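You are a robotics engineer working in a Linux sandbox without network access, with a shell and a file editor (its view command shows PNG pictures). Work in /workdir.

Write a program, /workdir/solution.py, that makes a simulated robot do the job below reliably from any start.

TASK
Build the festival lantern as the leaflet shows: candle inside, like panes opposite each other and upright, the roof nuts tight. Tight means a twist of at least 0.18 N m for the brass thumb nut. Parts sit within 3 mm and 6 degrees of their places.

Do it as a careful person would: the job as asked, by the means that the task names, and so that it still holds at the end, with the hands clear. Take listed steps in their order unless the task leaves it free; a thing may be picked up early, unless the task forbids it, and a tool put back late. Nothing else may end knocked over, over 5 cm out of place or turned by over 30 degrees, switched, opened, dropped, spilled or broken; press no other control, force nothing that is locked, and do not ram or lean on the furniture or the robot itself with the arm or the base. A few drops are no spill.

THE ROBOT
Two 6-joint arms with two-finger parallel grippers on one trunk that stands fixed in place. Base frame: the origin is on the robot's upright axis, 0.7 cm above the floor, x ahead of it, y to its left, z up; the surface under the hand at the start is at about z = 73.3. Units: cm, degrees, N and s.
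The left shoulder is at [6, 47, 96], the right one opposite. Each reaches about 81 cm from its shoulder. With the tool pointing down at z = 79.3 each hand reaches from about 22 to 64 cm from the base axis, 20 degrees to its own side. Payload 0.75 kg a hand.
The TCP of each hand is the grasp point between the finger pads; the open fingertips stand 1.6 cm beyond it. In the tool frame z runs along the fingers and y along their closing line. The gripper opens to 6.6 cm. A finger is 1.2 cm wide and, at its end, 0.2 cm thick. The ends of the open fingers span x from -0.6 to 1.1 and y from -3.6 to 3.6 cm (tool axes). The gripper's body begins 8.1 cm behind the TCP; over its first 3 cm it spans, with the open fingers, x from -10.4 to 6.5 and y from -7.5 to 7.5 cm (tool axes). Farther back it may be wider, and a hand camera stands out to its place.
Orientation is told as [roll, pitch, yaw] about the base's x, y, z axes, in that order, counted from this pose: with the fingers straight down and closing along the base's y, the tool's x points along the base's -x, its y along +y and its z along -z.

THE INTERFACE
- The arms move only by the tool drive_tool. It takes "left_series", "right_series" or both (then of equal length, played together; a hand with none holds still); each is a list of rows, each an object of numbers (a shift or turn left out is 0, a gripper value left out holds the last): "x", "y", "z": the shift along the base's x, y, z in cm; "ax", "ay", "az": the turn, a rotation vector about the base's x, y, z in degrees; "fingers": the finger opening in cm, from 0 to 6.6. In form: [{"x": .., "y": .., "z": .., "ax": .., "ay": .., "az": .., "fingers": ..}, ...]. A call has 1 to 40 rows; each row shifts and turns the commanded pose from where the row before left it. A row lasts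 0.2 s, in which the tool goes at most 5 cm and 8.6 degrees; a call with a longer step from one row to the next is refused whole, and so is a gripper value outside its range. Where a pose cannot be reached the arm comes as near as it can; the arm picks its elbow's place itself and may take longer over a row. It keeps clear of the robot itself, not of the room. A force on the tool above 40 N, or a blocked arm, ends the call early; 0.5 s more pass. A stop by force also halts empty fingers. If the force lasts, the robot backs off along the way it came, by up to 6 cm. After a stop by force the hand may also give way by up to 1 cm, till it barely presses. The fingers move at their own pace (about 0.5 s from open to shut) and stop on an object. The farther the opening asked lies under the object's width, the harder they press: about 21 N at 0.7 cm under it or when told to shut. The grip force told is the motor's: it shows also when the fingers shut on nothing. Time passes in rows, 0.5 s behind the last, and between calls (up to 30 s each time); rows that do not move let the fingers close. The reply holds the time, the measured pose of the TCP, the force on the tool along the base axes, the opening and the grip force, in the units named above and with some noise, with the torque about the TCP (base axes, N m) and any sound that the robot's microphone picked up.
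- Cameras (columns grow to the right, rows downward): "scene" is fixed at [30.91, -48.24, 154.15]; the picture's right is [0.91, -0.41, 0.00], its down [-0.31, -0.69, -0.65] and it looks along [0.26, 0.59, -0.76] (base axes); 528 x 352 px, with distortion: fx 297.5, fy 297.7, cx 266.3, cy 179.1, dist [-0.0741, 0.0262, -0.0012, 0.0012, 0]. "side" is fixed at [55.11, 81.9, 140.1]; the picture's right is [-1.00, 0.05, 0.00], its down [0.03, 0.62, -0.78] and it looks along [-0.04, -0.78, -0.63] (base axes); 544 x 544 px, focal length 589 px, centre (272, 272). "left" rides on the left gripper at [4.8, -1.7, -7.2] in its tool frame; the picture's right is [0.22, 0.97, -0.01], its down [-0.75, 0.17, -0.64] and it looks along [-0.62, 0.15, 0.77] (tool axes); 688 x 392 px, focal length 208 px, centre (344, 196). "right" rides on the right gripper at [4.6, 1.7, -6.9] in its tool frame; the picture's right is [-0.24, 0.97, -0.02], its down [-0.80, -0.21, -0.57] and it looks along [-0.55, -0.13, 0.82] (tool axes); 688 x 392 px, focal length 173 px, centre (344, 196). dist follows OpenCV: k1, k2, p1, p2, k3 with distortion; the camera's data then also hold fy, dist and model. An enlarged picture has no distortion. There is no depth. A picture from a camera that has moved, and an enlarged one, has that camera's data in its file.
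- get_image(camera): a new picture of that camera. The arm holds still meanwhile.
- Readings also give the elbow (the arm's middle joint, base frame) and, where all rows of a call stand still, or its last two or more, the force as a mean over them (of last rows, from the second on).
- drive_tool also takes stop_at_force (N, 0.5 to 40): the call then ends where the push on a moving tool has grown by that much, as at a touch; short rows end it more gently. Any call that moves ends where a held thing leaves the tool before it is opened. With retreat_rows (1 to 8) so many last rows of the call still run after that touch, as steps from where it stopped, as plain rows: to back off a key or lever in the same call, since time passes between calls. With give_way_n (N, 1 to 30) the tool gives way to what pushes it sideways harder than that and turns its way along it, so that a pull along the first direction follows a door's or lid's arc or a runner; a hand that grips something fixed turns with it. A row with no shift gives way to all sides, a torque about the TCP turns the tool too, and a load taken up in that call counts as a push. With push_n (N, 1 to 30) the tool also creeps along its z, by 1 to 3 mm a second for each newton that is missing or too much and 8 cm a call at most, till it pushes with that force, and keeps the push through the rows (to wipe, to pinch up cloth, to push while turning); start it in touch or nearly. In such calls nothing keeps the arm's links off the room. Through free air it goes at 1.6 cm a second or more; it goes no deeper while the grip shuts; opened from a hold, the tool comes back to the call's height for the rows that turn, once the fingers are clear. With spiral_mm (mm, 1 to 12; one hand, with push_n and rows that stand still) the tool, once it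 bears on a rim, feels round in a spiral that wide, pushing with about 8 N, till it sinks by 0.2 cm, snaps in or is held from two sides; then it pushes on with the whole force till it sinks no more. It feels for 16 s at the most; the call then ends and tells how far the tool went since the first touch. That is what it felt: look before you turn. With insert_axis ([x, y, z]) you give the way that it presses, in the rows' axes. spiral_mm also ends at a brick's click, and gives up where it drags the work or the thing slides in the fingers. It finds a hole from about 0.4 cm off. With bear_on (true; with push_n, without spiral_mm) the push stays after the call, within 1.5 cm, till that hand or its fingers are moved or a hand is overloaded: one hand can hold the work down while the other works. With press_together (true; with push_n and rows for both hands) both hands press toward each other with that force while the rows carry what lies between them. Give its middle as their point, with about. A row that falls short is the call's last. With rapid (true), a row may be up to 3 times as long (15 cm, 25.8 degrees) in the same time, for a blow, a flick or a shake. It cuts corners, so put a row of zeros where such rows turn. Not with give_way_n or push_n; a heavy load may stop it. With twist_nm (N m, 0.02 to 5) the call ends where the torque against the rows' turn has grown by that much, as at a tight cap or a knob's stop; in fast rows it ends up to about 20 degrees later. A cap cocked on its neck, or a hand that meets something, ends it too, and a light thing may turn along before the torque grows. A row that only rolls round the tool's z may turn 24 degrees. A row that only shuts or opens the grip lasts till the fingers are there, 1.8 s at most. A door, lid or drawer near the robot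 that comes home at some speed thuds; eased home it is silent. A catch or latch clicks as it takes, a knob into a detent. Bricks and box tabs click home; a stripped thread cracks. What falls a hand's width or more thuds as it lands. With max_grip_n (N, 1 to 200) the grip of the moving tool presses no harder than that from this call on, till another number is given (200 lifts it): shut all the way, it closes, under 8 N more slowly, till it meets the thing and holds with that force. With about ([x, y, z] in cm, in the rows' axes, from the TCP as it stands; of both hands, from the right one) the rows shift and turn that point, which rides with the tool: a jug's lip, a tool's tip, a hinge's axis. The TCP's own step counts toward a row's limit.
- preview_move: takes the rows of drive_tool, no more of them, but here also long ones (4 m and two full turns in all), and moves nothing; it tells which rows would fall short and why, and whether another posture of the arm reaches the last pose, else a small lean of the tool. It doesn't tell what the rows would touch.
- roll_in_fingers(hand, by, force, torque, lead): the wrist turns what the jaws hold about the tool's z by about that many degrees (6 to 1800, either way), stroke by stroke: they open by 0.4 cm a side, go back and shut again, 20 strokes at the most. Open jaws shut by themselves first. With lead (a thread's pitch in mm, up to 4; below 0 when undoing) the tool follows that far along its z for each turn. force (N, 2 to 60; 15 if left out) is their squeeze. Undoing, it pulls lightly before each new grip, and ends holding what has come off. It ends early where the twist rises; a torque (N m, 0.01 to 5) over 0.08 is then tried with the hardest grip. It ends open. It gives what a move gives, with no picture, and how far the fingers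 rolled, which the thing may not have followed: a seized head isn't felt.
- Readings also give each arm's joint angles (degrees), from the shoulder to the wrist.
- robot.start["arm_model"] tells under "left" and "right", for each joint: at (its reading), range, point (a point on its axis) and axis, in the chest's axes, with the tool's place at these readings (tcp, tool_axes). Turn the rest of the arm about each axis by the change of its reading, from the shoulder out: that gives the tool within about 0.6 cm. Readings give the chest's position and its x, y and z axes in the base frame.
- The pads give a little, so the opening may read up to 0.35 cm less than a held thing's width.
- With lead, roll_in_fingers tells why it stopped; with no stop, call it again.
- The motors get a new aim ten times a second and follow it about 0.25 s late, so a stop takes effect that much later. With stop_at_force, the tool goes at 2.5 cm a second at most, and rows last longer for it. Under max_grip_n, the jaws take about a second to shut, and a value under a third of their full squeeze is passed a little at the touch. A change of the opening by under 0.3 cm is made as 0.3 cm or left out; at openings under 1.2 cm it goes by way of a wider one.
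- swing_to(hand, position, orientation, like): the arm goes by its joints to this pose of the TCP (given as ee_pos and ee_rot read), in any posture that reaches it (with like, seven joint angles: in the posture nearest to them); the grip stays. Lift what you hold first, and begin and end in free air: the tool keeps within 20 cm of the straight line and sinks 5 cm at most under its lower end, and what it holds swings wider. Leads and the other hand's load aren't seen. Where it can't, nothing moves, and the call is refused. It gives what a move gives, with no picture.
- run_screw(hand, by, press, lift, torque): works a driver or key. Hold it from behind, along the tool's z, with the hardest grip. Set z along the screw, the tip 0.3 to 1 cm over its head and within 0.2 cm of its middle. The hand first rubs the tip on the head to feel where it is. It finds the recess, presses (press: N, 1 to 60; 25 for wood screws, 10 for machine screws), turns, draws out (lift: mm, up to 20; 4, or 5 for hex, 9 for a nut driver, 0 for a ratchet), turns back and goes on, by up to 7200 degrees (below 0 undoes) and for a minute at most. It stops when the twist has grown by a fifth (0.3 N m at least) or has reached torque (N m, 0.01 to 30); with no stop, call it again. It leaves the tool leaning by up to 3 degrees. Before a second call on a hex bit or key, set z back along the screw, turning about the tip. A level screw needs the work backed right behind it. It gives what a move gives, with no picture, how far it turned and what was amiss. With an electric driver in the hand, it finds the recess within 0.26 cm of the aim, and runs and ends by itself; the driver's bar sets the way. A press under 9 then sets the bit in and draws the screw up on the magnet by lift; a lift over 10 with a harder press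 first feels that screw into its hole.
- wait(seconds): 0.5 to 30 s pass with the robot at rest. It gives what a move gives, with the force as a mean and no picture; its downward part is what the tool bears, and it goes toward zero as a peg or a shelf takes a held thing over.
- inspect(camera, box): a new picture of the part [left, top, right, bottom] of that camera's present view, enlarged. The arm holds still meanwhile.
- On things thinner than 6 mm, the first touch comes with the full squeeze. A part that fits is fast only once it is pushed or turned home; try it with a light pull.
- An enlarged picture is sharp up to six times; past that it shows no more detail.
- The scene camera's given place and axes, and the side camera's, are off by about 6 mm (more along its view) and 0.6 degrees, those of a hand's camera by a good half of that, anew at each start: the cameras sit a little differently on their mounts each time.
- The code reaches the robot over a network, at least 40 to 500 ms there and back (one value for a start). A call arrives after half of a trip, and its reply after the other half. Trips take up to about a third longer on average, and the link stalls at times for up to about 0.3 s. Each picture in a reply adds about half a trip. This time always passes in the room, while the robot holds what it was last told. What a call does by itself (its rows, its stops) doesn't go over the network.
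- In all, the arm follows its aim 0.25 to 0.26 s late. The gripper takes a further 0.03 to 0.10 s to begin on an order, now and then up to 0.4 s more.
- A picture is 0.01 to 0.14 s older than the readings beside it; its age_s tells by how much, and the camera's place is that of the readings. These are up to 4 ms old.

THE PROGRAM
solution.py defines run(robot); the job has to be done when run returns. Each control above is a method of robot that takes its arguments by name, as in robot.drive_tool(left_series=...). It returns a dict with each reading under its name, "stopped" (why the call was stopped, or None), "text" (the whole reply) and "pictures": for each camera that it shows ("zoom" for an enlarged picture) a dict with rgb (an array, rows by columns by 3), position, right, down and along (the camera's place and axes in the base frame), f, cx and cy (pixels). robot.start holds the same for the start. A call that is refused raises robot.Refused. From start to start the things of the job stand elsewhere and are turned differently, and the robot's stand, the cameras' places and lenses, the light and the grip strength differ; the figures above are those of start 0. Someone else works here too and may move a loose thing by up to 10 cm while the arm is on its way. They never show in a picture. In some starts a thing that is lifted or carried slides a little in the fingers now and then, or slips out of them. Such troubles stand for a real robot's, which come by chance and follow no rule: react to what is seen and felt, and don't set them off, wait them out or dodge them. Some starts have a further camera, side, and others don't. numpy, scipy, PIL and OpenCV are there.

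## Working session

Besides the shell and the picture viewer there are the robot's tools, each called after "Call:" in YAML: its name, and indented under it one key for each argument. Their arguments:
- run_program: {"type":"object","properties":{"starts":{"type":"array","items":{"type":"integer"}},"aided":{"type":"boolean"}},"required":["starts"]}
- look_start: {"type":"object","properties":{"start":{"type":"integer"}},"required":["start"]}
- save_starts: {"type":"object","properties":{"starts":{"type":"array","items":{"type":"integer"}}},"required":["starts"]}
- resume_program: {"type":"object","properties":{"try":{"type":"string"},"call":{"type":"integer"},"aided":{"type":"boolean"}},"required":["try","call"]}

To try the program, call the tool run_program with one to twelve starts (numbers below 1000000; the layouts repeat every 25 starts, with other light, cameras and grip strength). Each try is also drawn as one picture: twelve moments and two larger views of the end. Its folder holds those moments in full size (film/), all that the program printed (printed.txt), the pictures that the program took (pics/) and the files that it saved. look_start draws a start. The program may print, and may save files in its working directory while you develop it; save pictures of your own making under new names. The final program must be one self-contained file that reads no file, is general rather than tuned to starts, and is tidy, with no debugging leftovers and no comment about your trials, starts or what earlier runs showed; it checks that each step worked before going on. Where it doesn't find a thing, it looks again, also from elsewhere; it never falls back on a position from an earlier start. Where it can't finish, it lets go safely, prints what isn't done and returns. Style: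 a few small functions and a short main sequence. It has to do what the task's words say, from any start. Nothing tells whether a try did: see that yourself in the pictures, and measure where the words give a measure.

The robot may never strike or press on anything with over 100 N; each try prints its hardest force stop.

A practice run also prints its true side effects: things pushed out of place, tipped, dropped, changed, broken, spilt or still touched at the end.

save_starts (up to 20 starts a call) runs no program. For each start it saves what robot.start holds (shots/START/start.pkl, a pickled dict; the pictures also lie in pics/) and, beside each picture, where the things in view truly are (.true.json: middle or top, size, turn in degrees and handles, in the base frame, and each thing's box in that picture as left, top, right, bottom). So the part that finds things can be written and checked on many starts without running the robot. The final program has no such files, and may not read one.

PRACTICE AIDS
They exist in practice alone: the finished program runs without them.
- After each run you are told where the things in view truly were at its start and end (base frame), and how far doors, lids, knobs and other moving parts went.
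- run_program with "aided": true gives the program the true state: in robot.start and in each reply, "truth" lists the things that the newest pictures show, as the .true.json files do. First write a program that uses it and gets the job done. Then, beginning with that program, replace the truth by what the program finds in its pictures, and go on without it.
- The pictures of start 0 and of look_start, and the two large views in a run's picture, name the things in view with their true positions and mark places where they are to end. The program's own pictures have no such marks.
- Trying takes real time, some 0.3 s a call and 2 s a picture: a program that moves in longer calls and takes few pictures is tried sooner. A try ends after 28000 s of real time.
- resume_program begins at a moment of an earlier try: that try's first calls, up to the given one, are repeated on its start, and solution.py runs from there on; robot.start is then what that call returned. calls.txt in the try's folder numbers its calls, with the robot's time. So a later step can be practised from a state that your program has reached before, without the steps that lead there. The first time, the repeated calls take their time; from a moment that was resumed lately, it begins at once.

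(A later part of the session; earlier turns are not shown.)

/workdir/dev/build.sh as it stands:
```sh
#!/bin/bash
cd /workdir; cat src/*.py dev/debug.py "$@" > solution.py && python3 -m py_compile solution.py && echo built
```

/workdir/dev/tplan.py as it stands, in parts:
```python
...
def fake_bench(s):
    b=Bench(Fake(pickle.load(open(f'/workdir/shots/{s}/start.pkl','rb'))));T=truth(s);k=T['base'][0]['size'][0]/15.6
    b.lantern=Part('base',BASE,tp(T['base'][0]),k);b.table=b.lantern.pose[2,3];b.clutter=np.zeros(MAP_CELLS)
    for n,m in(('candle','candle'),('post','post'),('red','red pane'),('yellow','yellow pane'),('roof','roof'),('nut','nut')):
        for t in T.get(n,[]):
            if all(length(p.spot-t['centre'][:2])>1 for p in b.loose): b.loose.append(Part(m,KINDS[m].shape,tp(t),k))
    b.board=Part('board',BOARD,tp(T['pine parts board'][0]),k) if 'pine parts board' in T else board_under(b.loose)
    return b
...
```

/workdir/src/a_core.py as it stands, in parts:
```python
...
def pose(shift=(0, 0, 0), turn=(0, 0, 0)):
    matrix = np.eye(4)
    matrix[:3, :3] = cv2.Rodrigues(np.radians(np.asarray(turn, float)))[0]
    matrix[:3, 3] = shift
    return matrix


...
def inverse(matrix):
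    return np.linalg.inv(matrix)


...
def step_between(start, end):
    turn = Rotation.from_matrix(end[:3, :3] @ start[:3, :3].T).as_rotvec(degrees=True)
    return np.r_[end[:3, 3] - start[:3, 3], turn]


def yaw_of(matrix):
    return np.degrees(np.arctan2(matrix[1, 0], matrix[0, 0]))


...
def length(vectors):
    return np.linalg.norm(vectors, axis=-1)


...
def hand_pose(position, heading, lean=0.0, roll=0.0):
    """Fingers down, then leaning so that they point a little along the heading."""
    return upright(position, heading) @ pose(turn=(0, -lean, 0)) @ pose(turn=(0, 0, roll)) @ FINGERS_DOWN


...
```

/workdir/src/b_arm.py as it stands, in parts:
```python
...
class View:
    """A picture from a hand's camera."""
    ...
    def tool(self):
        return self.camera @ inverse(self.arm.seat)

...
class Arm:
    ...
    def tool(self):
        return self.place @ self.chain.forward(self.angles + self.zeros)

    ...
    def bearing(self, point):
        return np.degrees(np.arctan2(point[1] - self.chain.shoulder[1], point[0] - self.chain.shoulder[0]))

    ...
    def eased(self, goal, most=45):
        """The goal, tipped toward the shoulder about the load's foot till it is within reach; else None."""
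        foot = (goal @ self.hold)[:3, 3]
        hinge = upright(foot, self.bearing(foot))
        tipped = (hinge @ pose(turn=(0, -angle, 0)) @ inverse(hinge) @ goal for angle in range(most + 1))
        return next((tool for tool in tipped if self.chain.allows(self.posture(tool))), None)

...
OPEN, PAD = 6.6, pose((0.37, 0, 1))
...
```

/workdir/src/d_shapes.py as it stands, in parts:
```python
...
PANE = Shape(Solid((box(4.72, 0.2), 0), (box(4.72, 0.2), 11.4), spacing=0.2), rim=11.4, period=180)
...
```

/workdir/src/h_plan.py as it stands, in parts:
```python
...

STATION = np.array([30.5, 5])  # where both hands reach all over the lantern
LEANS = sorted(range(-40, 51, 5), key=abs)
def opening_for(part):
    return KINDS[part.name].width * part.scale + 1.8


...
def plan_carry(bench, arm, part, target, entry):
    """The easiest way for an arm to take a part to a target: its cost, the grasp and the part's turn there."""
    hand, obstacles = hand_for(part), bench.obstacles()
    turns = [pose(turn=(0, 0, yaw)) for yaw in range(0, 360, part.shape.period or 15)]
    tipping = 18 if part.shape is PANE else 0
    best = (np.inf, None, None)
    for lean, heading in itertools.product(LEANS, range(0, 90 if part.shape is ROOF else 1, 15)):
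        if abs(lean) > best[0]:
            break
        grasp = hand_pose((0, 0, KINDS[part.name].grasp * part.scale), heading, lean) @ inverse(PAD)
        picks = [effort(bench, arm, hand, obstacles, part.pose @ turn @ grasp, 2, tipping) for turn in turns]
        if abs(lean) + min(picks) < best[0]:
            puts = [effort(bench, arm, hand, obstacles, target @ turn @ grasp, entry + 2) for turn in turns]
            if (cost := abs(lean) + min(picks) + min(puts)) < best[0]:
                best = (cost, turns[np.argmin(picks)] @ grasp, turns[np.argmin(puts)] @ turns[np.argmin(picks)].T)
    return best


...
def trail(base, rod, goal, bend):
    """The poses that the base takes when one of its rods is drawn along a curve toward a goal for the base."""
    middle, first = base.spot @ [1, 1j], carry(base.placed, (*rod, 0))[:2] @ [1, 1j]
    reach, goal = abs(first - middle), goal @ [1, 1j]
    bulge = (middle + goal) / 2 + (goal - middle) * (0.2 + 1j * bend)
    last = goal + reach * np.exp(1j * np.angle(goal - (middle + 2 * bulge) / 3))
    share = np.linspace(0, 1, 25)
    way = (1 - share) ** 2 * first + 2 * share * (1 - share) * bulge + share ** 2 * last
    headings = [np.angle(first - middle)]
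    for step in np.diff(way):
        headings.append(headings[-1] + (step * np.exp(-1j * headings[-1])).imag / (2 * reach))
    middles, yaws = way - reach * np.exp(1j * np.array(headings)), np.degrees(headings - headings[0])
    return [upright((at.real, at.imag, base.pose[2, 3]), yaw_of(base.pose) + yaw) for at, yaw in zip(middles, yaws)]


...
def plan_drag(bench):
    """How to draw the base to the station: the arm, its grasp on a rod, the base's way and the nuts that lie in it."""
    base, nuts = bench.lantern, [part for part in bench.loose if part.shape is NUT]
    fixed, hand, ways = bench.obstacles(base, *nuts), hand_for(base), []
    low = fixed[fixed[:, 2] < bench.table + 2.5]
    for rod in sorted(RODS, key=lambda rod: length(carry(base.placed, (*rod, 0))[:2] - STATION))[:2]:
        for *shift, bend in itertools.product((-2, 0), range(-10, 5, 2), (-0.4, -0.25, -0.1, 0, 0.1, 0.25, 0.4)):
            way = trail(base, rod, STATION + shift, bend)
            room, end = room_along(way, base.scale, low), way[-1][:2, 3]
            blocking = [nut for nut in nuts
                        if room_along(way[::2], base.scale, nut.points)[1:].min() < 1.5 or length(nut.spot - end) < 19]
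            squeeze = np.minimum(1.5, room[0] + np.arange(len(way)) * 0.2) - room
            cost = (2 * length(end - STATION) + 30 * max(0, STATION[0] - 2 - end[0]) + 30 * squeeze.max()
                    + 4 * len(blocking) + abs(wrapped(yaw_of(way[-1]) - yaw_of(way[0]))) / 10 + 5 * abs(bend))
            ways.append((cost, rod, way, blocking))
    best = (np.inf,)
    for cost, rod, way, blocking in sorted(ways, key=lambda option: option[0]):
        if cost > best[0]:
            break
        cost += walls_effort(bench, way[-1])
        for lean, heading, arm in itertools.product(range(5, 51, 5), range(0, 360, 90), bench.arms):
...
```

```bash
cd /workdir; cat > /tmp/t.py <<'E'
__name__='x'
exec(open('/workdir/dev/tplan.py').read())
for s in (17,24,20,18,16,15):
    b=fake_bench(s);L=b.arms[0]
    for p in b.loose:
        if p.shape is PANE:
            r=[]
            for lean in (0,10,20,30,40,50):
                t=[]
                for h in (0,180):
                    G=p.pose@hand_pose((0,0,9.7*p.scale),h,lean)@inverse(PAD);e=L.eased(G,60);t.append(99 if e is None else round(length(step_between(G,e)[3:])))
                r.append(min(t))
            if r[0]: print(s,p.name,p.pose[:3,3],round(yaw_of(p.pose)),round(L.bearing(p.spot)),r,b.table)
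E
python3 /tmp/t.py
```

```text
17 yellow pane [60.   20.5  74.05] -85 -26 [3, 0, 0, 0, 0, 0] 73.05
17 yellow pane [68.7  19.8  74.05] -98 -23 [26, 24, 23, 23, 26, 99] 73.05
24 yellow pane [63.8  17.7  74.25] -107 -27 [16, 15, 14, 14, 16, 23] 73.2
20 yellow pane [64.6 23.5 74.1] -105 -22 [11, 11, 10, 11, 12, 18] 73.10000000000001
18 yellow pane [66.6  26.1  75.65] -88 -19 [14, 11, 9, 6, 4, 3] 74.75
16 red pane [66.1 33.4 75.6] -93 -13 [8, 6, 5, 5, 5, 6] 74.7
15 yellow pane [57.4  13.6  74.25] -97 -33 [6, 3, 0, 0, 0, 0] 73.35
```

```bash
cd /workdir; python3 - <<'E'
s=open('src/h_plan.py').read()
s=s.replace("STATION = np.array([30.5, 5])","STATION = np.array([30, 4])")
s=s.replace("return KINDS[part.name].width * part.scale + 1.8","return max(2.9, KINDS[part.name].width * part.scale + 1.8)")
s=s.replace("tipping = 18","tipping = 30")
s=s.replace("(0.2 + 1j * bend)","(0.6 * abs(bend) + 1j * bend)")
s=s.replace("range(-10, 5, 2), (-0.4, -0.25, -0.1, 0, 0.1, 0.25, 0.4))","range(-10, 3, 2), np.linspace(-0.7, 0.7, 15))")
s=s.replace("30 * squeeze.max()","30 * squeeze.max(initial=0)")
s=s.replace("np.minimum(1.5, room[0] + np.arange(len(way)) * 0.2)","np.minimum(2, room[0] + np.arange(len(way)) * 0.2)")
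open('src/h_plan.py','w').write(s)
E
export OMP_NUM_THREADS=1; (python3 dev/tplan.py $(seq 0 12) > /tmp/a.txt 2>&1 & python3 dev/tplan.py $(seq 13 24) > /tmp/b.txt 2>&1; wait); cat /tmp/a.txt /tmp/b.txt | sed -E 's/ [a-z]{2}[LR]:[0-9]+\/([0-9]|[12][0-9])\b//g'
```

```text
0 drag 12 l lean15 ->[30.1  5.6] turn -19 nuts0 room 2.1 walls0 yeL:5/38 nuR:20/37 3s
1 drag 11 l lean15 ->[30.  4.] turn -39 nuts0 room 1.8 walls0 yeL:5/38 roR:35/39 3s
2 drag 9 l lean5 ->[30.   6.2] turn 15 nuts0 room 2.0 walls0 [aside caR:25/30 [ 30. -26.]] nuR:20/43 4s
3 drag 8 l lean5 ->[30.   4.2] turn 15 nuts1 room 1.2 walls0 [aside [31. 27.]] caR:15/39 nuR:15/38 4s
4 drag 15 r lean10 ->[30.   5.6] turn -26 nuts1 room 2.2 walls0 [aside nuR:20/84 [ 31. -26.]] yeL:25/30 nuR:10/31 nuR:20/53 4s
5 drag 18 l lean10 ->[28.6  5.1] turn 32 nuts1 room 2.4 walls0 [aside [ 31. -26.]] nuR:20/45 3s
6 drag 12 l lean5 ->[30.4  5.2] turn -17 nuts1 room 2.2 walls0 [aside [ 31. -26.]] [aside [ 29. -34.]] nuR:20/36 nuR:20/35 4s
7 drag 14 l lean5 ->[28.   5.9] turn 55 nuts0 room 1.9 walls0 nuR:20/41 3s
8 drag 15 l lean10 ->[30.   6.1] turn -25 nuts1 room 2.3 walls0 [aside [31. 29.]] nuR:20/31 nuR:25/45 3s
9 drag 16 l lean5 ->[28.   5.7] turn 42 nuts1 room 1.6 walls0 [aside [ 31. -26.]] roR:30/31 nuR:20/36 3s
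10 drag 13 l lean15 ->[30.  4.] turn -25 nuts1 room 3.3 walls0 [aside nuL:20/57 [30. 28.]] roR:30/32 nuR:15/31 nuR:15/31 3s
11 drag 103 r lean5 ->[29.5  0.7] turn -20 nuts0 room -0.5 walls15 poL:25/32 yeL:35/57 3s
12 drag 11 l lean5 ->[30.1  4.4] turn 32 nuts1 room 2.4 walls0 [aside [ 31. -26.]] nuR:20/46 3s
13 drag 47 l lean5 ->[30.   3.8] turn 41 nuts2 room 0.9 walls0 [aside [30. 27.]] [aside [ 31. -26.]] roR:30/32 nuR:10/34 4s
14 drag 42 l lean5 ->[28.   6.5] turn 26 nuts1 room 1.1 walls0 [aside [ 31. -26.]] [aside caR:35/41 [ 29. -34.]] caR:0/32 yeL:20/56 roR:30/31 nuR:25/41 4s
15 drag 25 r lean5 ->[29.3  2.4] turn -79 nuts1 room 1.9 walls0 [aside [ 27. -32.]] nuR:10/31 4s
16 drag 7 l lean5 ->[30.  4.] turn 40 nuts0 room 5.6 walls0 reL:0/35 nuR:15/36 3s
17 drag 14 l lean5 ->[29.4  5.4] turn 18 nuts1 room 4.6 walls0 [aside [ 31. -26.]] yeL:0/116 nuR:25/43 4s
18 drag 4 l lean5 ->[30.   4.2] turn 10 nuts0 room 2.7 walls0 [aside caR:25/30 [ 31. -26.]] yeL:5/59 nuR:10/32 nuR:15/51 4s
19 drag 15 l lean5 ->[30.  4.] turn 53 nuts2 room 3.2 walls0 [aside [31. 27.]] [aside [ 31. -26.]] roR:40/43 4s
20 drag 13 r lean15 ->[28.2  4.9] turn -9 nuts0 room 3.1 walls0 yeL:0/47 nuR:15/39 3s
21 drag 45 l lean5 ->[30.3  5.1] turn -1 nuts1 room 1.0 walls5 [aside [ 31. -26.]] nuR:20/41 4s
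22 drag 9 l lean5 ->[30.2  5.2] turn 22 nuts0 room 4.3 walls0 roR:30/31 nuR:20/30 3s
23 drag 15 l lean5 ->[30.1  5.6] turn 53 nuts1 room 2.4 walls0 [aside [29. 28.]] reL:25/53 roR:35/38 nuR:20/41 4s
24 drag 12 l lean20 ->[30.  4.] turn 9 nuts1 room 2.9 walls0 [aside [ 31. -26.]] yeL:0/69 nuR:15/38 4s
```

```bash
cd /workdir; df -h . | tail -1; cat > dev/debug.py <<'E'


import pickle, time, os, traceback
np.set_printoptions(suppress=True, precision=2, linewidth=200)
_LOG, _VIEWS, _FITS, _CHECK, _SHAPES = [], [], [], [], {}
def DEBUG(*a):
    _LOG.append(' '.join(('%.2f' % x if isinstance(x, float) else str(x)) for x in a))
_print = print
def print(*a):
    DEBUG('PRINT', *a); _print(*a)
def TRACE(arm, rows, options):
    r = arm.reply
    extra = [l for l in r['text'].split('\n') if not l.startswith(('time', 'left', 'right', 'chest'))]
    _LOG.append('    %s t%.1f %s n%d %s lag%s gap %.2f %.0fN F%s %s %s %s' % ('!' if extra or r['stopped'] else '.', r['time'], arm.side[0], len(rows), arm.tool[:3, 3], arm.order - arm.sag - arm.angles, arm.gap, r[arm.side + '_finger_force'], r[arm.side + '_ft_force'], options or '', 'STOPPED ' + r['stopped'] if r['stopped'] else '', extra or ''))
_vi = View.__init__
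def _v(self, arm, picture):
    _vi(self, arm, picture); self.n = len(_VIEWS); _LOG.append('    . view %d %s f=%.0f' % (self.n, arm.side, self.focal))
    _VIEWS.append(dict(arm=arm.side, gap=self.gap, rgb=cv2.imencode('.png', self.rgb)[1], focal=self.focal, centre=self.centre, angles=self.angles, size=self.size, n=self.n, camera=self.camera)); _ARMS[arm.side] = arm
View.__init__ = _v
_ARMS = {}
def arm_state(a):
    return copy.deepcopy({k: v for k, v in a.__dict__.items() if k not in ('robot', 'chain', 'load')} | dict(chain=a.chain.__dict__))
def dump(**more):
    open('debug.txt', 'w').write('\n'.join(_LOG) + '\n')
    pickle.dump(dict(fits=_FITS, arms={h: arm_state(a) for h, a in _ARMS.items()}, views=_VIEWS, **more), open('dump.pkl', 'wb'))
    pickle.dump(_CHECK, open('check.pkl', 'wb'))
_fit = fit
def _pd(p): return dict(p.__dict__, shape=p.shape.__dict__)
def fit(part, views, spread, others=(), *a, **k):
    new, score = _fit(part, views, spread, others, *a, **k)
    for v in views: _VIEWS[v.n]['camera'] = v.camera
    _FITS.append((_pd(part), [v.n for v in views], spread, [_pd(o) for o in others if o is not part], _pd(new), score))
    _LOG.append('    . fit %d' % (len(_FITS) - 1))
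    return new, score
def CHECKPOINT(bench, name):
    t = max(a.reply['time'] for a in bench.arms); DEBUG('== step', len(_CHECK), name, 't', t, 'real', int(time.time() - _T0))
    _CHECK.append(dict(t=t, arms=[arm_state(a) for a in bench.arms], parts=[_pd(p) for p in bench.parts], table=getattr(bench, 'table', 0), clutter=getattr(bench, 'clutter', 0)))
_run = run
def run(robot):
    global _T0
    _T0 = time.time()
    try: _run(robot)
    except Exception: print(traceback.format_exc()[-900:])
    finally: DEBUG('real', int(time.time() - _T0)); dump()
E
dev/build.sh
```

```text
/dev/vda        252G  2.4G   79G   3% /
built
```

Call:
run_program:
  starts: [0,17,3,14]

```text
start 0: the program ran to its end; ended at 672 s after 314 calls; force stops 0; side effects: lantern post1 is still touched; picture: runs/036_start0/film.png
truly, at the start (base frame, cm): lantern base middle [59.2, 9.7, 80.8], turned -99.0 degrees; grooved post middle [47.3, 45.4, 80.0], turned 91.0 degrees; grooved post middle [54.0, 45.9, 80.0], turned -35.0 degrees; grooved post middle [59.1, 42.8, 80.0], turned -69.0 degrees; grooved post middle [64.3, 43.8, 80.0], turned -117.0 degrees; red lantern pane middle [49.1, 30.9, 79.9], turned -83.0 degrees; yellow lantern pane middle [60.9, 32.2, 79.9], turned -83.0 degrees; red lantern pane middle [55.0, 31.6, 79.9], turned -83.0 degrees; yellow lantern pane middle [66.8, 32.9, 79.9], turned -83.0 degrees; battery candle middle [56.8, -27.2, 76.9], turned 111.0 degrees; lantern roof middle [62.1, -13.7, 76.3], turned -94.0 degrees; brass thumb nut middle [46.4, -4.9, 74.2], turned 81.0 degrees; brass thumb nut middle [47.5, -10.3, 74.2], turned 72.0 degrees; brass thumb nut middle [41.1, -15.6, 74.2], turned 49.0 degrees; brass thumb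 nut middle [47.2, -27.4, 74.2], turned 61.0 degrees; pine parts board middle [57.7, 36.4, 74.8], turned -83.0 degrees
truly, at the end (base frame, cm): lantern base middle [31.1, 6.3, 80.8], turned -115.0 degrees; grooved post middle [38.3, 9.0, 81.2], turned 65.0 degrees; grooved post middle [33.8, -1.0, 94.7], turned -25.0 degrees; grooved post middle [28.4, 13.6, 81.2], turned -115.0 degrees; grooved post middle [23.8, 3.7, 81.2], turned -114.0 degrees; red lantern pane middle [49.1, 30.9, 79.9], turned -83.0 degrees; yellow lantern pane middle [60.9, 32.2, 79.9], turned -83.0 degrees; red lantern pane middle [55.0, 31.6, 79.9], turned -83.0 degrees; yellow lantern pane middle [66.8, 32.9, 79.9], turned -83.0 degrees; battery candle middle [31.1, 6.4, 79.1], turned 161.0 degrees; lantern roof middle [62.1, -13.7, 76.3], turned -94.0 degrees; brass thumb nut middle [46.4, -4.9, 74.2], turned 81.0 degrees; brass thumb nut middle [47.5, -10.3, 74.2], turned 72.0 degrees; brass thumb nut middle [41.1, -15.6, 74.2], turned 49.0 degrees; brass thumb nut middle [47.2, -27.4, 74.2], turned 61.0 degrees; white melon seed dish middle [47.8, -43.1, 75.0], turned 10.0 degrees
ine 942, in watch
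    arm.travel(post, ceiling, OPEN)
    ~~~~~~~~~~^^^^^^^^^^^^^^^^^^^^^
  File "solution.py", line 308, in travel
    self.follow(np.linspace(self.angles, descent[0], 30)[1:], fingers=fingers)
    ~~~~~~~~~~~^^^^^^^^^^^^^^^^^^^^^^^^^^^^^^^^^^^^^^^^^^^^^^^^^^^^^^^^^^^^^^^
  File "solution.py", line 286, in follow
    self.drive(aims[1:] + self.sag + self.friction * ways, fingers)
    ~~~~~~~~~~^^^^^^^^^^^^^^^^^^^^^^^^^^^^^^^^^^^^^^^^^^^^^^^^^^^^^
  File "solution.py", line 266, in drive
    self.note(self.robot.drive_tool(**{f"{self.side}_series": rows}))
              ~~~~~~~~~~~~~~~~~~~~~^^^^^^^^^^^^^^^^^^^^^^^^^^^^^^^^^
           ~~~~~~~~~~~~^^
Refused: row 1 steps farther than a row can; nothing moved

start 17: the program ran to its end; ended at 145 s after 64 calls; force stops 0; side effects: none; picture: runs/036_start17/film.png
truly, at the start (base frame, cm): lantern base middle [54.6, -0.3, 81.1], turned -101.0 degrees; grooved post middle [51.2, 33.8, 80.2], turned -10.0 degrees; grooved post middle [55.4, 36.3, 80.2], turned -40.0 degrees; grooved post middle [62.4, 33.6, 80.2], turned 97.0 degrees; grooved post middle [70.2, 35.1, 80.2], turned -120.0 degrees; red lantern pane middle [49.8, 22.4, 80.1], turned -98.0 degrees; yellow lantern pane middle [60.0, 20.5, 80.1], turned -85.0 degrees; red lantern pane middle [56.1, 21.5, 80.1], turned -98.0 degrees; yellow lantern pane middle [68.7, 19.8, 80.1], turned -98.0 degrees; battery candle middle [55.3, -39.1, 76.9], turned 66.0 degrees; lantern roof middle [62.6, -24.2, 76.2], turned -88.0 degrees; brass thumb nut middle [39.5, -7.9, 74.0], turned 132.0 degrees; brass thumb nut middle [51.4, -20.7, 74.0], turned 108.0 degrees; brass thumb nut middle [44.8, -23.5, 74.0], turned 107.0 degrees; brass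 thumb nut middle [48.9, -40.9, 74.0], turned 43.0 degrees; small socket wheel middle [35.9, 67.0, 74.8], turned -130.0 degrees
truly, at the end (base frame, cm): lantern base middle [54.6, -0.3, 81.1], turned -101.0 degrees; grooved post middle [51.2, 33.8, 80.2], turned -10.0 degrees; grooved post middle [55.4, 36.3, 80.2], turned -40.0 degrees; grooved post middle [62.4, 33.6, 80.2], turned 97.0 degrees; grooved post middle [70.2, 35.1, 80.2], turned -120.0 degrees; red lantern pane middle [49.8, 22.4, 80.1], turned -98.0 degrees; yellow lantern pane middle [60.0, 20.5, 80.1], turned -85.0 degrees; red lantern pane middle [56.1, 21.5, 80.1], turned -98.0 degrees; yellow lantern pane middle [68.7, 19.8, 80.1], turned -98.0 degrees; battery candle middle [55.3, -39.1, 76.9], turned 66.0 degrees; lantern roof middle [62.6, -24.2, 76.2], turned -88.0 degrees; brass thumb nut middle [39.5, -7.9, 74.0], turned 132.0 degrees; brass thumb nut middle [51.4, -20.7, 74.0], turned 108.0 degrees; brass thumb nut middle [44.8, -23.5, 74.0], turned 107.0 degrees; brass thumb nut middle [48.9, -40.9, 74.0], turned 43.0 degrees; white melon seed dish middle [47.9, -55.0, 74.8], turned -2.0 degrees
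not all of the panes and posts are to be seen

start 3: the program ran to its end; ended at 735 s after 354 calls; force stops 0; side effects: lantern post3 is still touched; picture: runs/036_start3/film.png
truly, at the start (base frame, cm): lantern base middle [62.3, 12.4, 81.9], turned -50.0 degrees; grooved post middle [48.2, 40.6, 81.1], turned -100.0 degrees; grooved post middle [55.7, 43.0, 81.1], turned -82.0 degrees; grooved post middle [60.2, 41.2, 81.1], turned -176.0 degrees; grooved post middle [64.4, 40.5, 81.1], turned -75.0 degrees; red lantern pane middle [47.8, 31.7, 81.1], turned -94.0 degrees; yellow lantern pane middle [58.9, 30.9, 81.1], turned -94.0 degrees; red lantern pane middle [53.3, 31.3, 81.1], turned -94.0 degrees; yellow lantern pane middle [64.4, 30.5, 81.1], turned -94.0 degrees; battery candle middle [67.1, -27.3, 78.3], turned 102.0 degrees; lantern roof middle [65.9, -16.1, 77.7], turned -73.0 degrees; brass thumb nut middle [39.4, 5.6, 75.7], turned 49.0 degrees; brass thumb nut middle [45.1, -13.4, 75.7], turned 113.0 degrees; brass thumb nut middle [52.0, -12.1, 75.7], turned 71.0 degrees; brass thumb nut middle [52.3, -27.2, 75.7], turned 131.0 degrees; small socket wheel middle [33.8, 83.0, 76.5], turned -37.0 degrees
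truly, at the end (base frame, cm): lantern base middle [29.0, 4.2, 81.9], turned -45.0 degrees; grooved post middle [36.1, 4.1, 82.2], turned -135.0 degrees; grooved post middle [21.8, 4.2, 82.2], turned -135.0 degrees; grooved post middle [29.0, 11.4, 82.2], turned 137.0 degrees; grooved post middle [28.6, -2.7, 95.2], turned -136.0 degrees; red lantern pane middle [47.8, 31.7, 81.1], turned -94.0 degrees; yellow lantern pane middle [58.8, 30.9, 81.1], turned -94.0 degrees; red lantern pane middle [53.3, 31.3, 81.1], turned -94.0 degrees; yellow lantern pane middle [64.4, 30.5, 81.1], turned -94.0 degrees; battery candle middle [28.9, 4.2, 80.3], turned 131.0 degrees; lantern roof middle [65.9, -16.1, 77.7], turned -73.0 degrees; brass thumb nut middle [29.5, 26.2, 75.7], turned 49.0 degrees; brass thumb nut middle [45.1, -13.4, 75.7], turned 113.0 degrees; brass thumb nut middle [52.0, -12.1, 75.7], turned 71.0 degrees; brass thumb nut middle [52.3, -27.2, 75.7], turned 131.0 degrees; white melon seed dish middle [42.2, -37.0, 76.7], turned -41.0 degrees
ine 942, in watch
    arm.travel(post, ceiling, OPEN)
    ~~~~~~~~~~^^^^^^^^^^^^^^^^^^^^^
  File "solution.py", line 308, in travel
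    self.follow(np.linspace(self.angles, descent[0], 30)[1:], fingers=fingers)
    ~~~~~~~~~~~^^^^^^^^^^^^^^^^^^^^^^^^^^^^^^^^^^^^^^^^^^^^^^^^^^^^^^^^^^^^^^^
  File "solution.py", line 286, in follow
    self.drive(aims[1:] + self.sag + self.friction * ways, fingers)
    ~~~~~~~~~~^^^^^^^^^^^^^^^^^^^^^^^^^^^^^^^^^^^^^^^^^^^^^^^^^^^^^
  File "solution.py", line 266, in drive
    self.note(self.robot.drive_tool(**{f"{self.side}_series": rows}))
              ~~~~~~~~~~~~~~~~~~~~~^^^^^^^^^^^^^^^^^^^^^^^^^^^^^^^^^
           ~~~~~~~~~~~~^^
Refused: row 1 steps farther than a row can; nothing moved

start 14: the program ran to its end; ended at 823 s after 375 calls; force stops 0; side effects: lantern post3 is still touched; picture: runs/036_start14/film.png
truly, at the start (base frame, cm): lantern base middle [58.0, 10.0, 82.6], turned -73.0 degrees; grooved post middle [45.4, 40.9, 81.7], turned -80.0 degrees; grooved post middle [52.0, 43.4, 81.7], turned -7.0 degrees; grooved post middle [60.1, 41.3, 81.7], turned 179.0 degrees; grooved post middle [65.9, 41.0, 81.7], turned 140.0 degrees; red lantern pane middle [48.2, 28.6, 81.6], turned -85.0 degrees; yellow lantern pane middle [61.0, 29.7, 81.6], turned -85.0 degrees; red lantern pane middle [54.6, 29.1, 81.6], turned -85.0 degrees; yellow lantern pane middle [67.4, 30.2, 81.6], turned -85.0 degrees; battery candle middle [73.1, -25.3, 78.4], turned 125.0 degrees; lantern roof middle [63.9, -10.3, 77.7], turned -81.0 degrees; brass thumb nut middle [46.0, -4.0, 75.4], turned 143.0 degrees; brass thumb nut middle [52.1, -13.0, 75.4], turned 71.0 degrees; brass thumb nut middle [48.6, -20.1, 75.4], turned 80.0 degrees; brass thumb nut middle [55.6, -24.9, 75.4], turned 91.0 degrees; small socket wheel middle [26.2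, 79.2, 76.1], turned -80.0 degrees
truly, at the end (base frame, cm): lantern base middle [29.1, 6.8, 82.6], turned -44.0 degrees; grooved post middle [20.7, 6.6, 83.0], turned -134.0 degrees; grooved post middle [28.9, 15.1, 83.0], turned -44.0 degrees; grooved post middle [37.4, 6.9, 83.0], turned 137.0 degrees; grooved post middle [30.5, -0.4, 98.4], turned 141.0 degrees; red lantern pane middle [48.2, 28.6, 81.6], turned -85.0 degrees; yellow lantern pane middle [61.0, 29.7, 81.6], turned -85.0 degrees; red lantern pane middle [54.6, 29.1, 81.6], turned -85.0 degrees; yellow lantern pane middle [67.4, 30.2, 81.6], turned -85.0 degrees; battery candle middle [29.1, 6.8, 80.7], turned 36.0 degrees; lantern roof middle [63.9, -10.3, 77.7], turned -81.0 degrees; brass thumb nut middle [31.1, -26.1, 75.4], turned 88.0 degrees; brass thumb nut middle [52.1, -13.0, 75.4], turned 71.0 degrees; brass thumb nut middle [48.6, -20.1, 75.4], turned 80.0 degrees; brass thumb nut middle [55.6, -24.9, 75.4], turned 91.0 degrees; white melon seed dish middle [50.6, -41.1, 76.2], turned 28.0 degrees
the right arm was stopped: stopped in row 8 (right hand): the arm was blocked (hand on the other arm); the commanded pose is now the measured one
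```

```bash
cd /workdir && wc -l src/*.py dev/debug.py && cat src/a_core.py src/b_arm.py
```

```text
  138 src/a_core.py
  202 src/b_arm.py
   70 src/c_calib.py
   96 src/d_shapes.py
  102 src/e_fit.py
   81 src/f_find.py
   95 src/g_bench.py
  129 src/h_plan.py
  245 src/i_work.py
   44 dev/debug.py
 1202 total
"""Builds the festival lantern with two soft arms and their hand cameras.

Poses are 4 x 4 matrices in the base frame; lengths are in cm and angles in degrees.
"""
import copy
import itertools
from dataclasses import dataclass, field, replace
from functools import cached_property

import cv2
import numpy as np
from scipy import fft, ndimage, sparse
from scipy.spatial import ConvexHull, KDTree
from scipy.spatial.transform import Rotation


class Failure(Exception):
    """A step that could not be done."""


class OutOfReach(Failure):
    """A move that no hand can make."""


# ---------------------------------------------------------------- poses and fitting

def pose(shift=(0, 0, 0), turn=(0, 0, 0)):
    matrix = np.eye(4)
    matrix[:3, :3] = cv2.Rodrigues(np.radians(np.asarray(turn, float)))[0]
    matrix[:3, 3] = shift
    return matrix


def frame(axes, origin):
    return pose(origin, Rotation.from_matrix(np.transpose(axes)).as_rotvec(degrees=True))


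def upright(position, yaw=0.0):
    return pose(position, (0, 0, yaw))


def raised(matrix, height):
    return pose((0, 0, height)) @ matrix


def inverse(matrix):
    return np.linalg.inv(matrix)


def carry(matrix, points):
    return np.asarray(points, float) @ matrix[:3, :3].T + matrix[:3, 3]


def nudged(matrix, step):
    """The pose shifted by step[:3] and turned about its own origin by step[3:]."""
    return pose(matrix[:3, 3] + step[:3], step[3:6]) @ pose(-matrix[:3, 3]) @ matrix


def step_between(start, end):
    turn = Rotation.from_matrix(end[:3, :3] @ start[:3, :3].T).as_rotvec(degrees=True)
    return np.r_[end[:3, 3] - start[:3, 3], turn]


def yaw_of(matrix):
    return np.degrees(np.arctan2(matrix[1, 0], matrix[0, 0]))


def tilt_of(matrix):
    return np.degrees(np.arccos(np.clip(matrix[2, 2], -1, 1)))


def wrapped(angle, period=360):
    return (angle + period / 2) % period - period / 2


def length(vectors):
    return np.linalg.norm(vectors, axis=-1)


def unit(vectors):
    return vectors / (length(vectors)[..., None] + 1e-12)


FINGERS_DOWN = pose(turn=(0, 180, 0))


def hand_pose(position, heading, lean=0.0, roll=0.0):
    """Fingers down, then leaning so that they point a little along the heading."""
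    return upright(position, heading) @ pose(turn=(0, -lean, 0)) @ pose(turn=(0, 0, roll)) @ FINGERS_DOWN


def slopes(function, x, step=1e-3):
    """The value of a function and its Jacobian."""
    value = function(x)
    return value, np.stack([(function(x + d) - value) / step for d in np.eye(len(x)) * step], -1)


def fit_step(x, misfit, jacobian, weights, spread):
    """One weighted Gauss-Newton step on unknowns that lie within about `spread` of zero."""
    normal = jacobian.T @ (jacobian * weights[:, None]) + np.diag(spread ** -2.0)
    return x - np.linalg.solve(normal, jacobian.T @ (misfit * weights) + x * spread ** -2.0)


# ---------------------------------------------------------------- the arms

class Chain:
    """The kinematics of one arm: waist, shoulder, elbow, forearm roll, wrist and hand roll."""

    def __init__(self, start, side):
        model = start["arm_model"][side]
        shoulder, elbow, wrist = np.array(model["point"])[[1, 3, 5]]
        self.shoulder = shoulder + start["chest position"]
        self.upper, self.fore, self.hand = length(np.diff([shoulder, elbow, wrist, model["tcp"]], axis=0))
        self.crook = np.degrees(np.arctan2(length((elbow - shoulder)[:2]), (elbow - shoulder)[2])) - model["at"][1]
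        self.limits = np.delete(model["range"], 2, axis=0)

    def forward(self, angles):
        waist, shoulder, elbow, forearm, wrist, roll = angles
        return (upright(self.shoulder, waist) @ pose(turn=(0, shoulder + self.crook, 0))
                @ pose((0, 0, self.upper), (0, elbow - self.crook, 0)) @ upright((0, 0, self.fore), forearm)
                @ pose(turn=(0, wrist, 0)) @ upright((0, 0, self.hand), roll))

    def solve(self, tool):
        """The joint angles, elbow up, for a pose of the tool; out of reach, those of the stretched arm."""
        x, y, z = wrist = carry(tool, (0, 0, -self.hand)) - self.shoulder
        bend = np.arccos(min(1, (wrist @ wrist - self.upper ** 2 - self.fore ** 2) / (2 * self.upper * self.fore)))
        rise = np.arctan2(np.hypot(x, y), z) - np.arctan2(np.sin(bend), self.upper / self.fore + np.cos(bend))
        waist, rise, bend = np.degrees([np.arctan2(y, x), rise, bend])
        hand = pose(turn=(0, -rise - bend, 0)) @ pose(turn=(0, 0, -waist)) @ tool
        forearm = wrapped(np.degrees(np.arctan2(hand[1, 2], hand[0, 2])), 180)
        hand = pose(turn=(0, 0, -forearm)) @ hand
        pitch, roll = np.degrees(np.arctan2([hand[0, 2], hand[1, 0]], [hand[2, 2], hand[1, 1]]))
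        return np.array([waist, rise - self.crook, bend + self.crook, forearm, pitch, roll])

    def allows(self, angles):
        """Whether a posture keeps off the joints' ends, the stretched elbow and the straight wrist."""
        return (angles[2] > 30 and abs(angles[3]) < 75 and angles[4] > 10
                and np.all((angles > self.limits[:, 0] + 3) & (angles < self.limits[:, 1] - 3)))


def camera_pose(picture):
    return frame([picture["right"], picture["down"], picture["along"]], picture["position"])


class View:
    """A picture from a hand's camera."""

    def __init__(self, arm, picture):
        self.arm, self.gap, self.rgb = arm, arm.gap, np.ascontiguousarray(picture["rgb"])
        self.focal, self.centre = picture["f"], np.array([picture["cx"], picture["cy"]])
        self.angles = arm.chain.solve(camera_pose(picture) @ inverse(arm.told_seat))
        self.camera = arm.camera(self.angles)
        self.size = np.array(self.rgb.shape[1::-1])

    @property
    def tool(self):
        return self.camera @ inverse(self.arm.seat)

    def project(self, points):
        local = carry(inverse(self.camera), points)
        return local[..., :2] / np.maximum(local[..., 2:], 0.5) * self.focal + self.centre - 0.5

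    def lay(self, pixels, z):
        """Where the pixels' rays meet the level z."""
        rays = np.c_[(pixels + 0.5 - self.centre) / self.focal, np.ones(len(pixels))] @ self.camera[:3, :3].T
        return self.camera[:2, 3] + rays[:, :2] * (z - self.camera[2, 3]) / np.minimum(rays[:, 2:], -1e-3)

    def shows(self, pixels, margin=2):
        return np.all((pixels > margin) & (pixels < self.size - 1 - margin), axis=-1)

    @cached_property
    def edges(self):
        """The picture's edge points, to be looked up by place and direction, and how marked each is."""
        smooth = cv2.GaussianBlur(np.sqrt(self.rgb + np.float32(8)), (0, 0), 0.7 + self.focal / 1500)
        dx, dy = cv2.Scharr(smooth, -1, 1, 0) / 32, cv2.Scharr(smooth, -1, 0, 1) / 32
        dx, dy = (2 * d - d.mean(2, keepdims=True) for d in (dx, dy))
        tensor = ((dx + 1j * dy) ** 2).sum(2)
        strength = np.sqrt(np.abs(tensor))
        floor = max(0.03, 3 * np.median(strength))
        row, column = np.nonzero(strength > floor)
        angle = np.angle(tensor[row, column]) / 2
        pixels, normals = np.c_[column, row], np.c_[np.cos(angle), np.sin(angle)]
        before, peak, after = (ndimage.map_coordinates(strength, (pixels + k * normals).T[::-1], order=1)
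                               for k in (-1, 0, 1))
        keep = (peak > before) & (peak > after)
        shift = (after - before)[keep] / (4 * peak - 2 * before - 2 * after)[keep]
        points = pixels[keep] + shift[:, None] * normals[keep]
        return KDTree(self.keyed(points, normals[keep])), np.minimum(1, np.sqrt(peak[keep] / (4 * floor)))

    def keyed(self, pixels, normals):
        x, y = normals[..., :1], normals[..., 1:]
        return np.concatenate([pixels, (x * x - y * y) * self.focal / 80, 2 * x * y * self.focal / 80], -1)


class Arm:
    """One arm: goes to true poses in spite of the sag and the friction of its joints.

    `hold` is the pose of its load in the tool's frame; without a load, that of the middle of the pads.
    """

    def __init__(self, robot, side):
        self.robot, self.side, self.sign = robot, side, 1 if side == "left" else -1
        self.chain = Chain(robot.start, side)
        self.lens = robot.start["pictures"][side]
        model = robot.start["arm_model"][side]
        tool = frame(model["tool_axes"], np.add(model["tcp"], robot.start["chest position"]))
        self.told_seat = inverse(tool) @ camera_pose(self.lens)
        self.correct(np.zeros(15))
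        self.note(robot.start)
        self.sag = np.array([0, -0.8, -0.6, 0, 0, 0])
        self.friction = np.array([0.1, 0.72, 0.35, 0.1, 0.1, 0.1])
        self.load, self.hold = None, PAD
        self.renew_order()

    def correct(self, errors):
        """Takes into account the errors of the joints' zeros, of the camera's seat and of the arm's place."""
        self.errors = errors
        self.zeros, self.seat = errors[:6], pose(errors[6:9], errors[9:12]) @ self.told_seat
        middle = hand_pose((48, 25 * self.sign, 95), 0)
        slip = self.chain.forward(self.chain.solve(middle) + self.zeros) - middle
        self.place = pose(errors[12:] - slip[:3, 3])

    def note(self, reply):
        turn = Rotation.from_euler("xyz", reply[f"{self.side}_ee_rot"], degrees=True).as_rotvec(degrees=True)
        self.angles = self.chain.solve(pose(reply[f"{self.side}_ee_pos"], turn) @ FINGERS_DOWN)
        self.gap, self.reply = reply[f"{self.side}_finger_gap"], reply
        self.push, self.twist = reply[f"{self.side}_ft_force"][2], reply[f"{self.side}_wrist_torque"][2]

    @property
    def tool(self):
        return self.place @ self.chain.forward(self.angles + self.zeros)

    def camera(self, angles):
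        return self.place @ self.chain.forward(angles + self.zeros) @ self.seat

    def bearing(self, point):
        return np.degrees(np.arctan2(point[1] - self.chain.shoulder[1], point[0] - self.chain.shoulder[0]))

    def posture(self, goal):
        """The joints' readings that truly put the tool at the goal."""
        return self.chain.solve(inverse(self.place) @ goal) - self.zeros

    def eased(self, goal, most=45):
        """The goal, tipped toward the shoulder about the load's foot till it is within reach; else None."""
        foot = (goal @ self.hold)[:3, 3]
        hinge = upright(foot, self.bearing(foot))
        tipped = (hinge @ pose(turn=(0, -angle, 0)) @ inverse(hinge) @ goal for angle in range(most + 1))
        return next((tool for tool in tipped if self.chain.allows(self.posture(tool))), None)

    def renew_order(self):
        """Gives the arm an absolute order where it stands, for the rows of later calls to count from."""
        self.order = self.angles + self.sag
        goal = self.chain.forward(self.order) @ FINGERS_DOWN
        turn = Rotation.from_matrix(goal[:3, :3]).as_euler("xyz", degrees=True)
        self.note(self.robot.swing_to(hand=self.side, position=goal[:3, 3].tolist(), orientation=turn.tolist()))

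    def drive(self, orders, fingers=None):
        """Sends joint orders as rows of tool steps."""
        for first in range(0, len(orders), 40):
            part = orders[first:first + 40]
            tools = [self.chain.forward(order) for order in [self.order, *part]]
            rows = [dict(zip(("x", "y", "z", "ax", "ay", "az"), step_between(a, b).tolist()))
                    for a, b in zip(tools, tools[1:])]
            if fingers is not None:
                rows[0]["fingers"] = float(min(fingers, OPEN))
            self.note(self.robot.drive_tool(**{f"{self.side}_series": rows}))
            self.order = np.array(part[-1])
            TRACE(self, rows, None)
            if why := self.reply["stopped"]:
                self.renew_order()
                raise Failure(f"the {self.side} arm was stopped: {why}")

    def set_fingers(self, opening):
        self.drive([self.order], opening)

    def follow(self, postures, pace=1.3, fingers=None, free=True):
        """Glides through the postures, leading each joint by its friction; in free air it learns the sag."""
        path = np.array([self.angles, *postures])
        tools = [self.chain.forward(angles) for angles in path]
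        steps = np.array([step_between(a, b) for a, b in zip(tools, tools[1:])])
        cost = np.r_[0, np.cumsum(np.maximum(length(steps[:, :3]) / 1.9, length(steps[:, 3:]) / 3.6) + 1e-6)]
        count = int(cost[-1] / pace) + 4
        timing = (1 - np.cos(np.linspace(0, np.pi, count + 1))) / 2 * cost[-1]
        aims = np.transpose([np.interp(timing, cost, joint) for joint in path.T])
        ways = np.tanh(np.diff(aims, axis=0) / np.diff(timing)[:, None] * min(cost[-1], 1) / 0.08)
        self.drive(aims[1:] + self.sag + self.friction * ways, fingers)
        if free:
            self.sag += 0.4 * np.clip(path[-1] - self.angles, -1.5, 1.5)

    def line(self, start, goal):
        """The postures along a straight way."""
        step = step_between(start, goal)
        count = int(max(length(step[:3]), length(step[3:]) / 4)) + 2
        tools = [self.eased(nudged(start, step * share)) for share in np.linspace(0, 1, count)]
        if any(tool is None for tool in tools):
            raise Failure(f"the {self.side} hand cannot reach {goal[:3, 3].round()}")
        return [self.posture(tool) for tool in tools]

    def move(self, goal, pace=0.35, **how):
        self.follow(self.line(self.tool, goal)[1:], pace, **how)

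    def travel(self, goal, ceiling=0.0, fingers=None):
        """Rises till the load is above the ceiling, swings over the goal and comes down to it."""
        top, over = (raised(tool, max(0, ceiling - (tool @ self.hold)[2, 3])) for tool in (self.tool, goal))
        descent = self.line(over, goal)
        if top[2, 3] > self.tool[2, 3] + 0.5:
            self.move(top, pace=0.9)
        self.follow(np.linspace(self.angles, descent[0], 30)[1:], fingers=fingers)
        if over[2, 3] > goal[2, 3]:
            self.follow(descent[1:], pace=0.9)

    def look(self, around=None):
        """A new picture; enlarged to the given points, if any."""
        if around is not None:
            local = carry(inverse(self.camera(self.angles)), around)
            pixels = local[:, :2] / np.maximum(local[:, 2:], 0.5) * self.lens["f"] + [self.lens["cx"], self.lens["cy"]]
            size = np.array(self.lens["rgb"].shape[1::-1])
            low, high = np.clip([pixels.min(0) - 8, pixels.max(0) + 8], 0, size)
            half = size / 2 * max(0.2, *((high - low) / size))
            if half[0] < 0.45 * size[0]:
                middle = np.clip((low + high) / 2, half, size - half)
                box = [int(round(v)) for v in (*(middle - half), *(middle + half))]
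                return View(self, self.robot.inspect(camera=self.side, box=box)["pictures"]["zoom"])
        return View(self, self.robot.get_image(camera=self.side)["pictures"][self.side])

    def stand(self, station, ceiling):
        """Opens the hand and takes it to a station that is given for the left one and mirrored for the right."""
        x, y, z, heading, lean, roll = station
        goal = hand_pose((x, y * self.sign, max(z, ceiling + 1)), heading * self.sign, lean, roll * self.sign)
        if length((goal - self.tool)[:3, 3]) > 2:
            self.travel(goal, ceiling, OPEN)


OPEN, PAD = 6.6, pose((0.37, 0, 1))
PARK = (30, 44, 102, 0, 20, 0)
STATIONS = [(44, 50, 101, -15, 20, -15), (58, 50, 100, -50, 20, -40), (59, 34, 100, -15, 20, 10),
            (46, 32, 101, 20, 5, 0), (51, 17, 100, 15, 28, 55), (36, 20, 99, 10, 22, 0), (49, 7, 100, -35, 32, 15),
            (38, 1, 99, -30, 30, 35), (28, 10, 104, -45, 5, 0), (42, 27, 99, -30, 35, 0),
            (50, 26, 100, -70, 10, -45), (36, 24, 100, -100, 5, 0), (24, 22, 100, -45, 5, 0),
            (28, 36, 100, -60, -5, 0), PARK]
```

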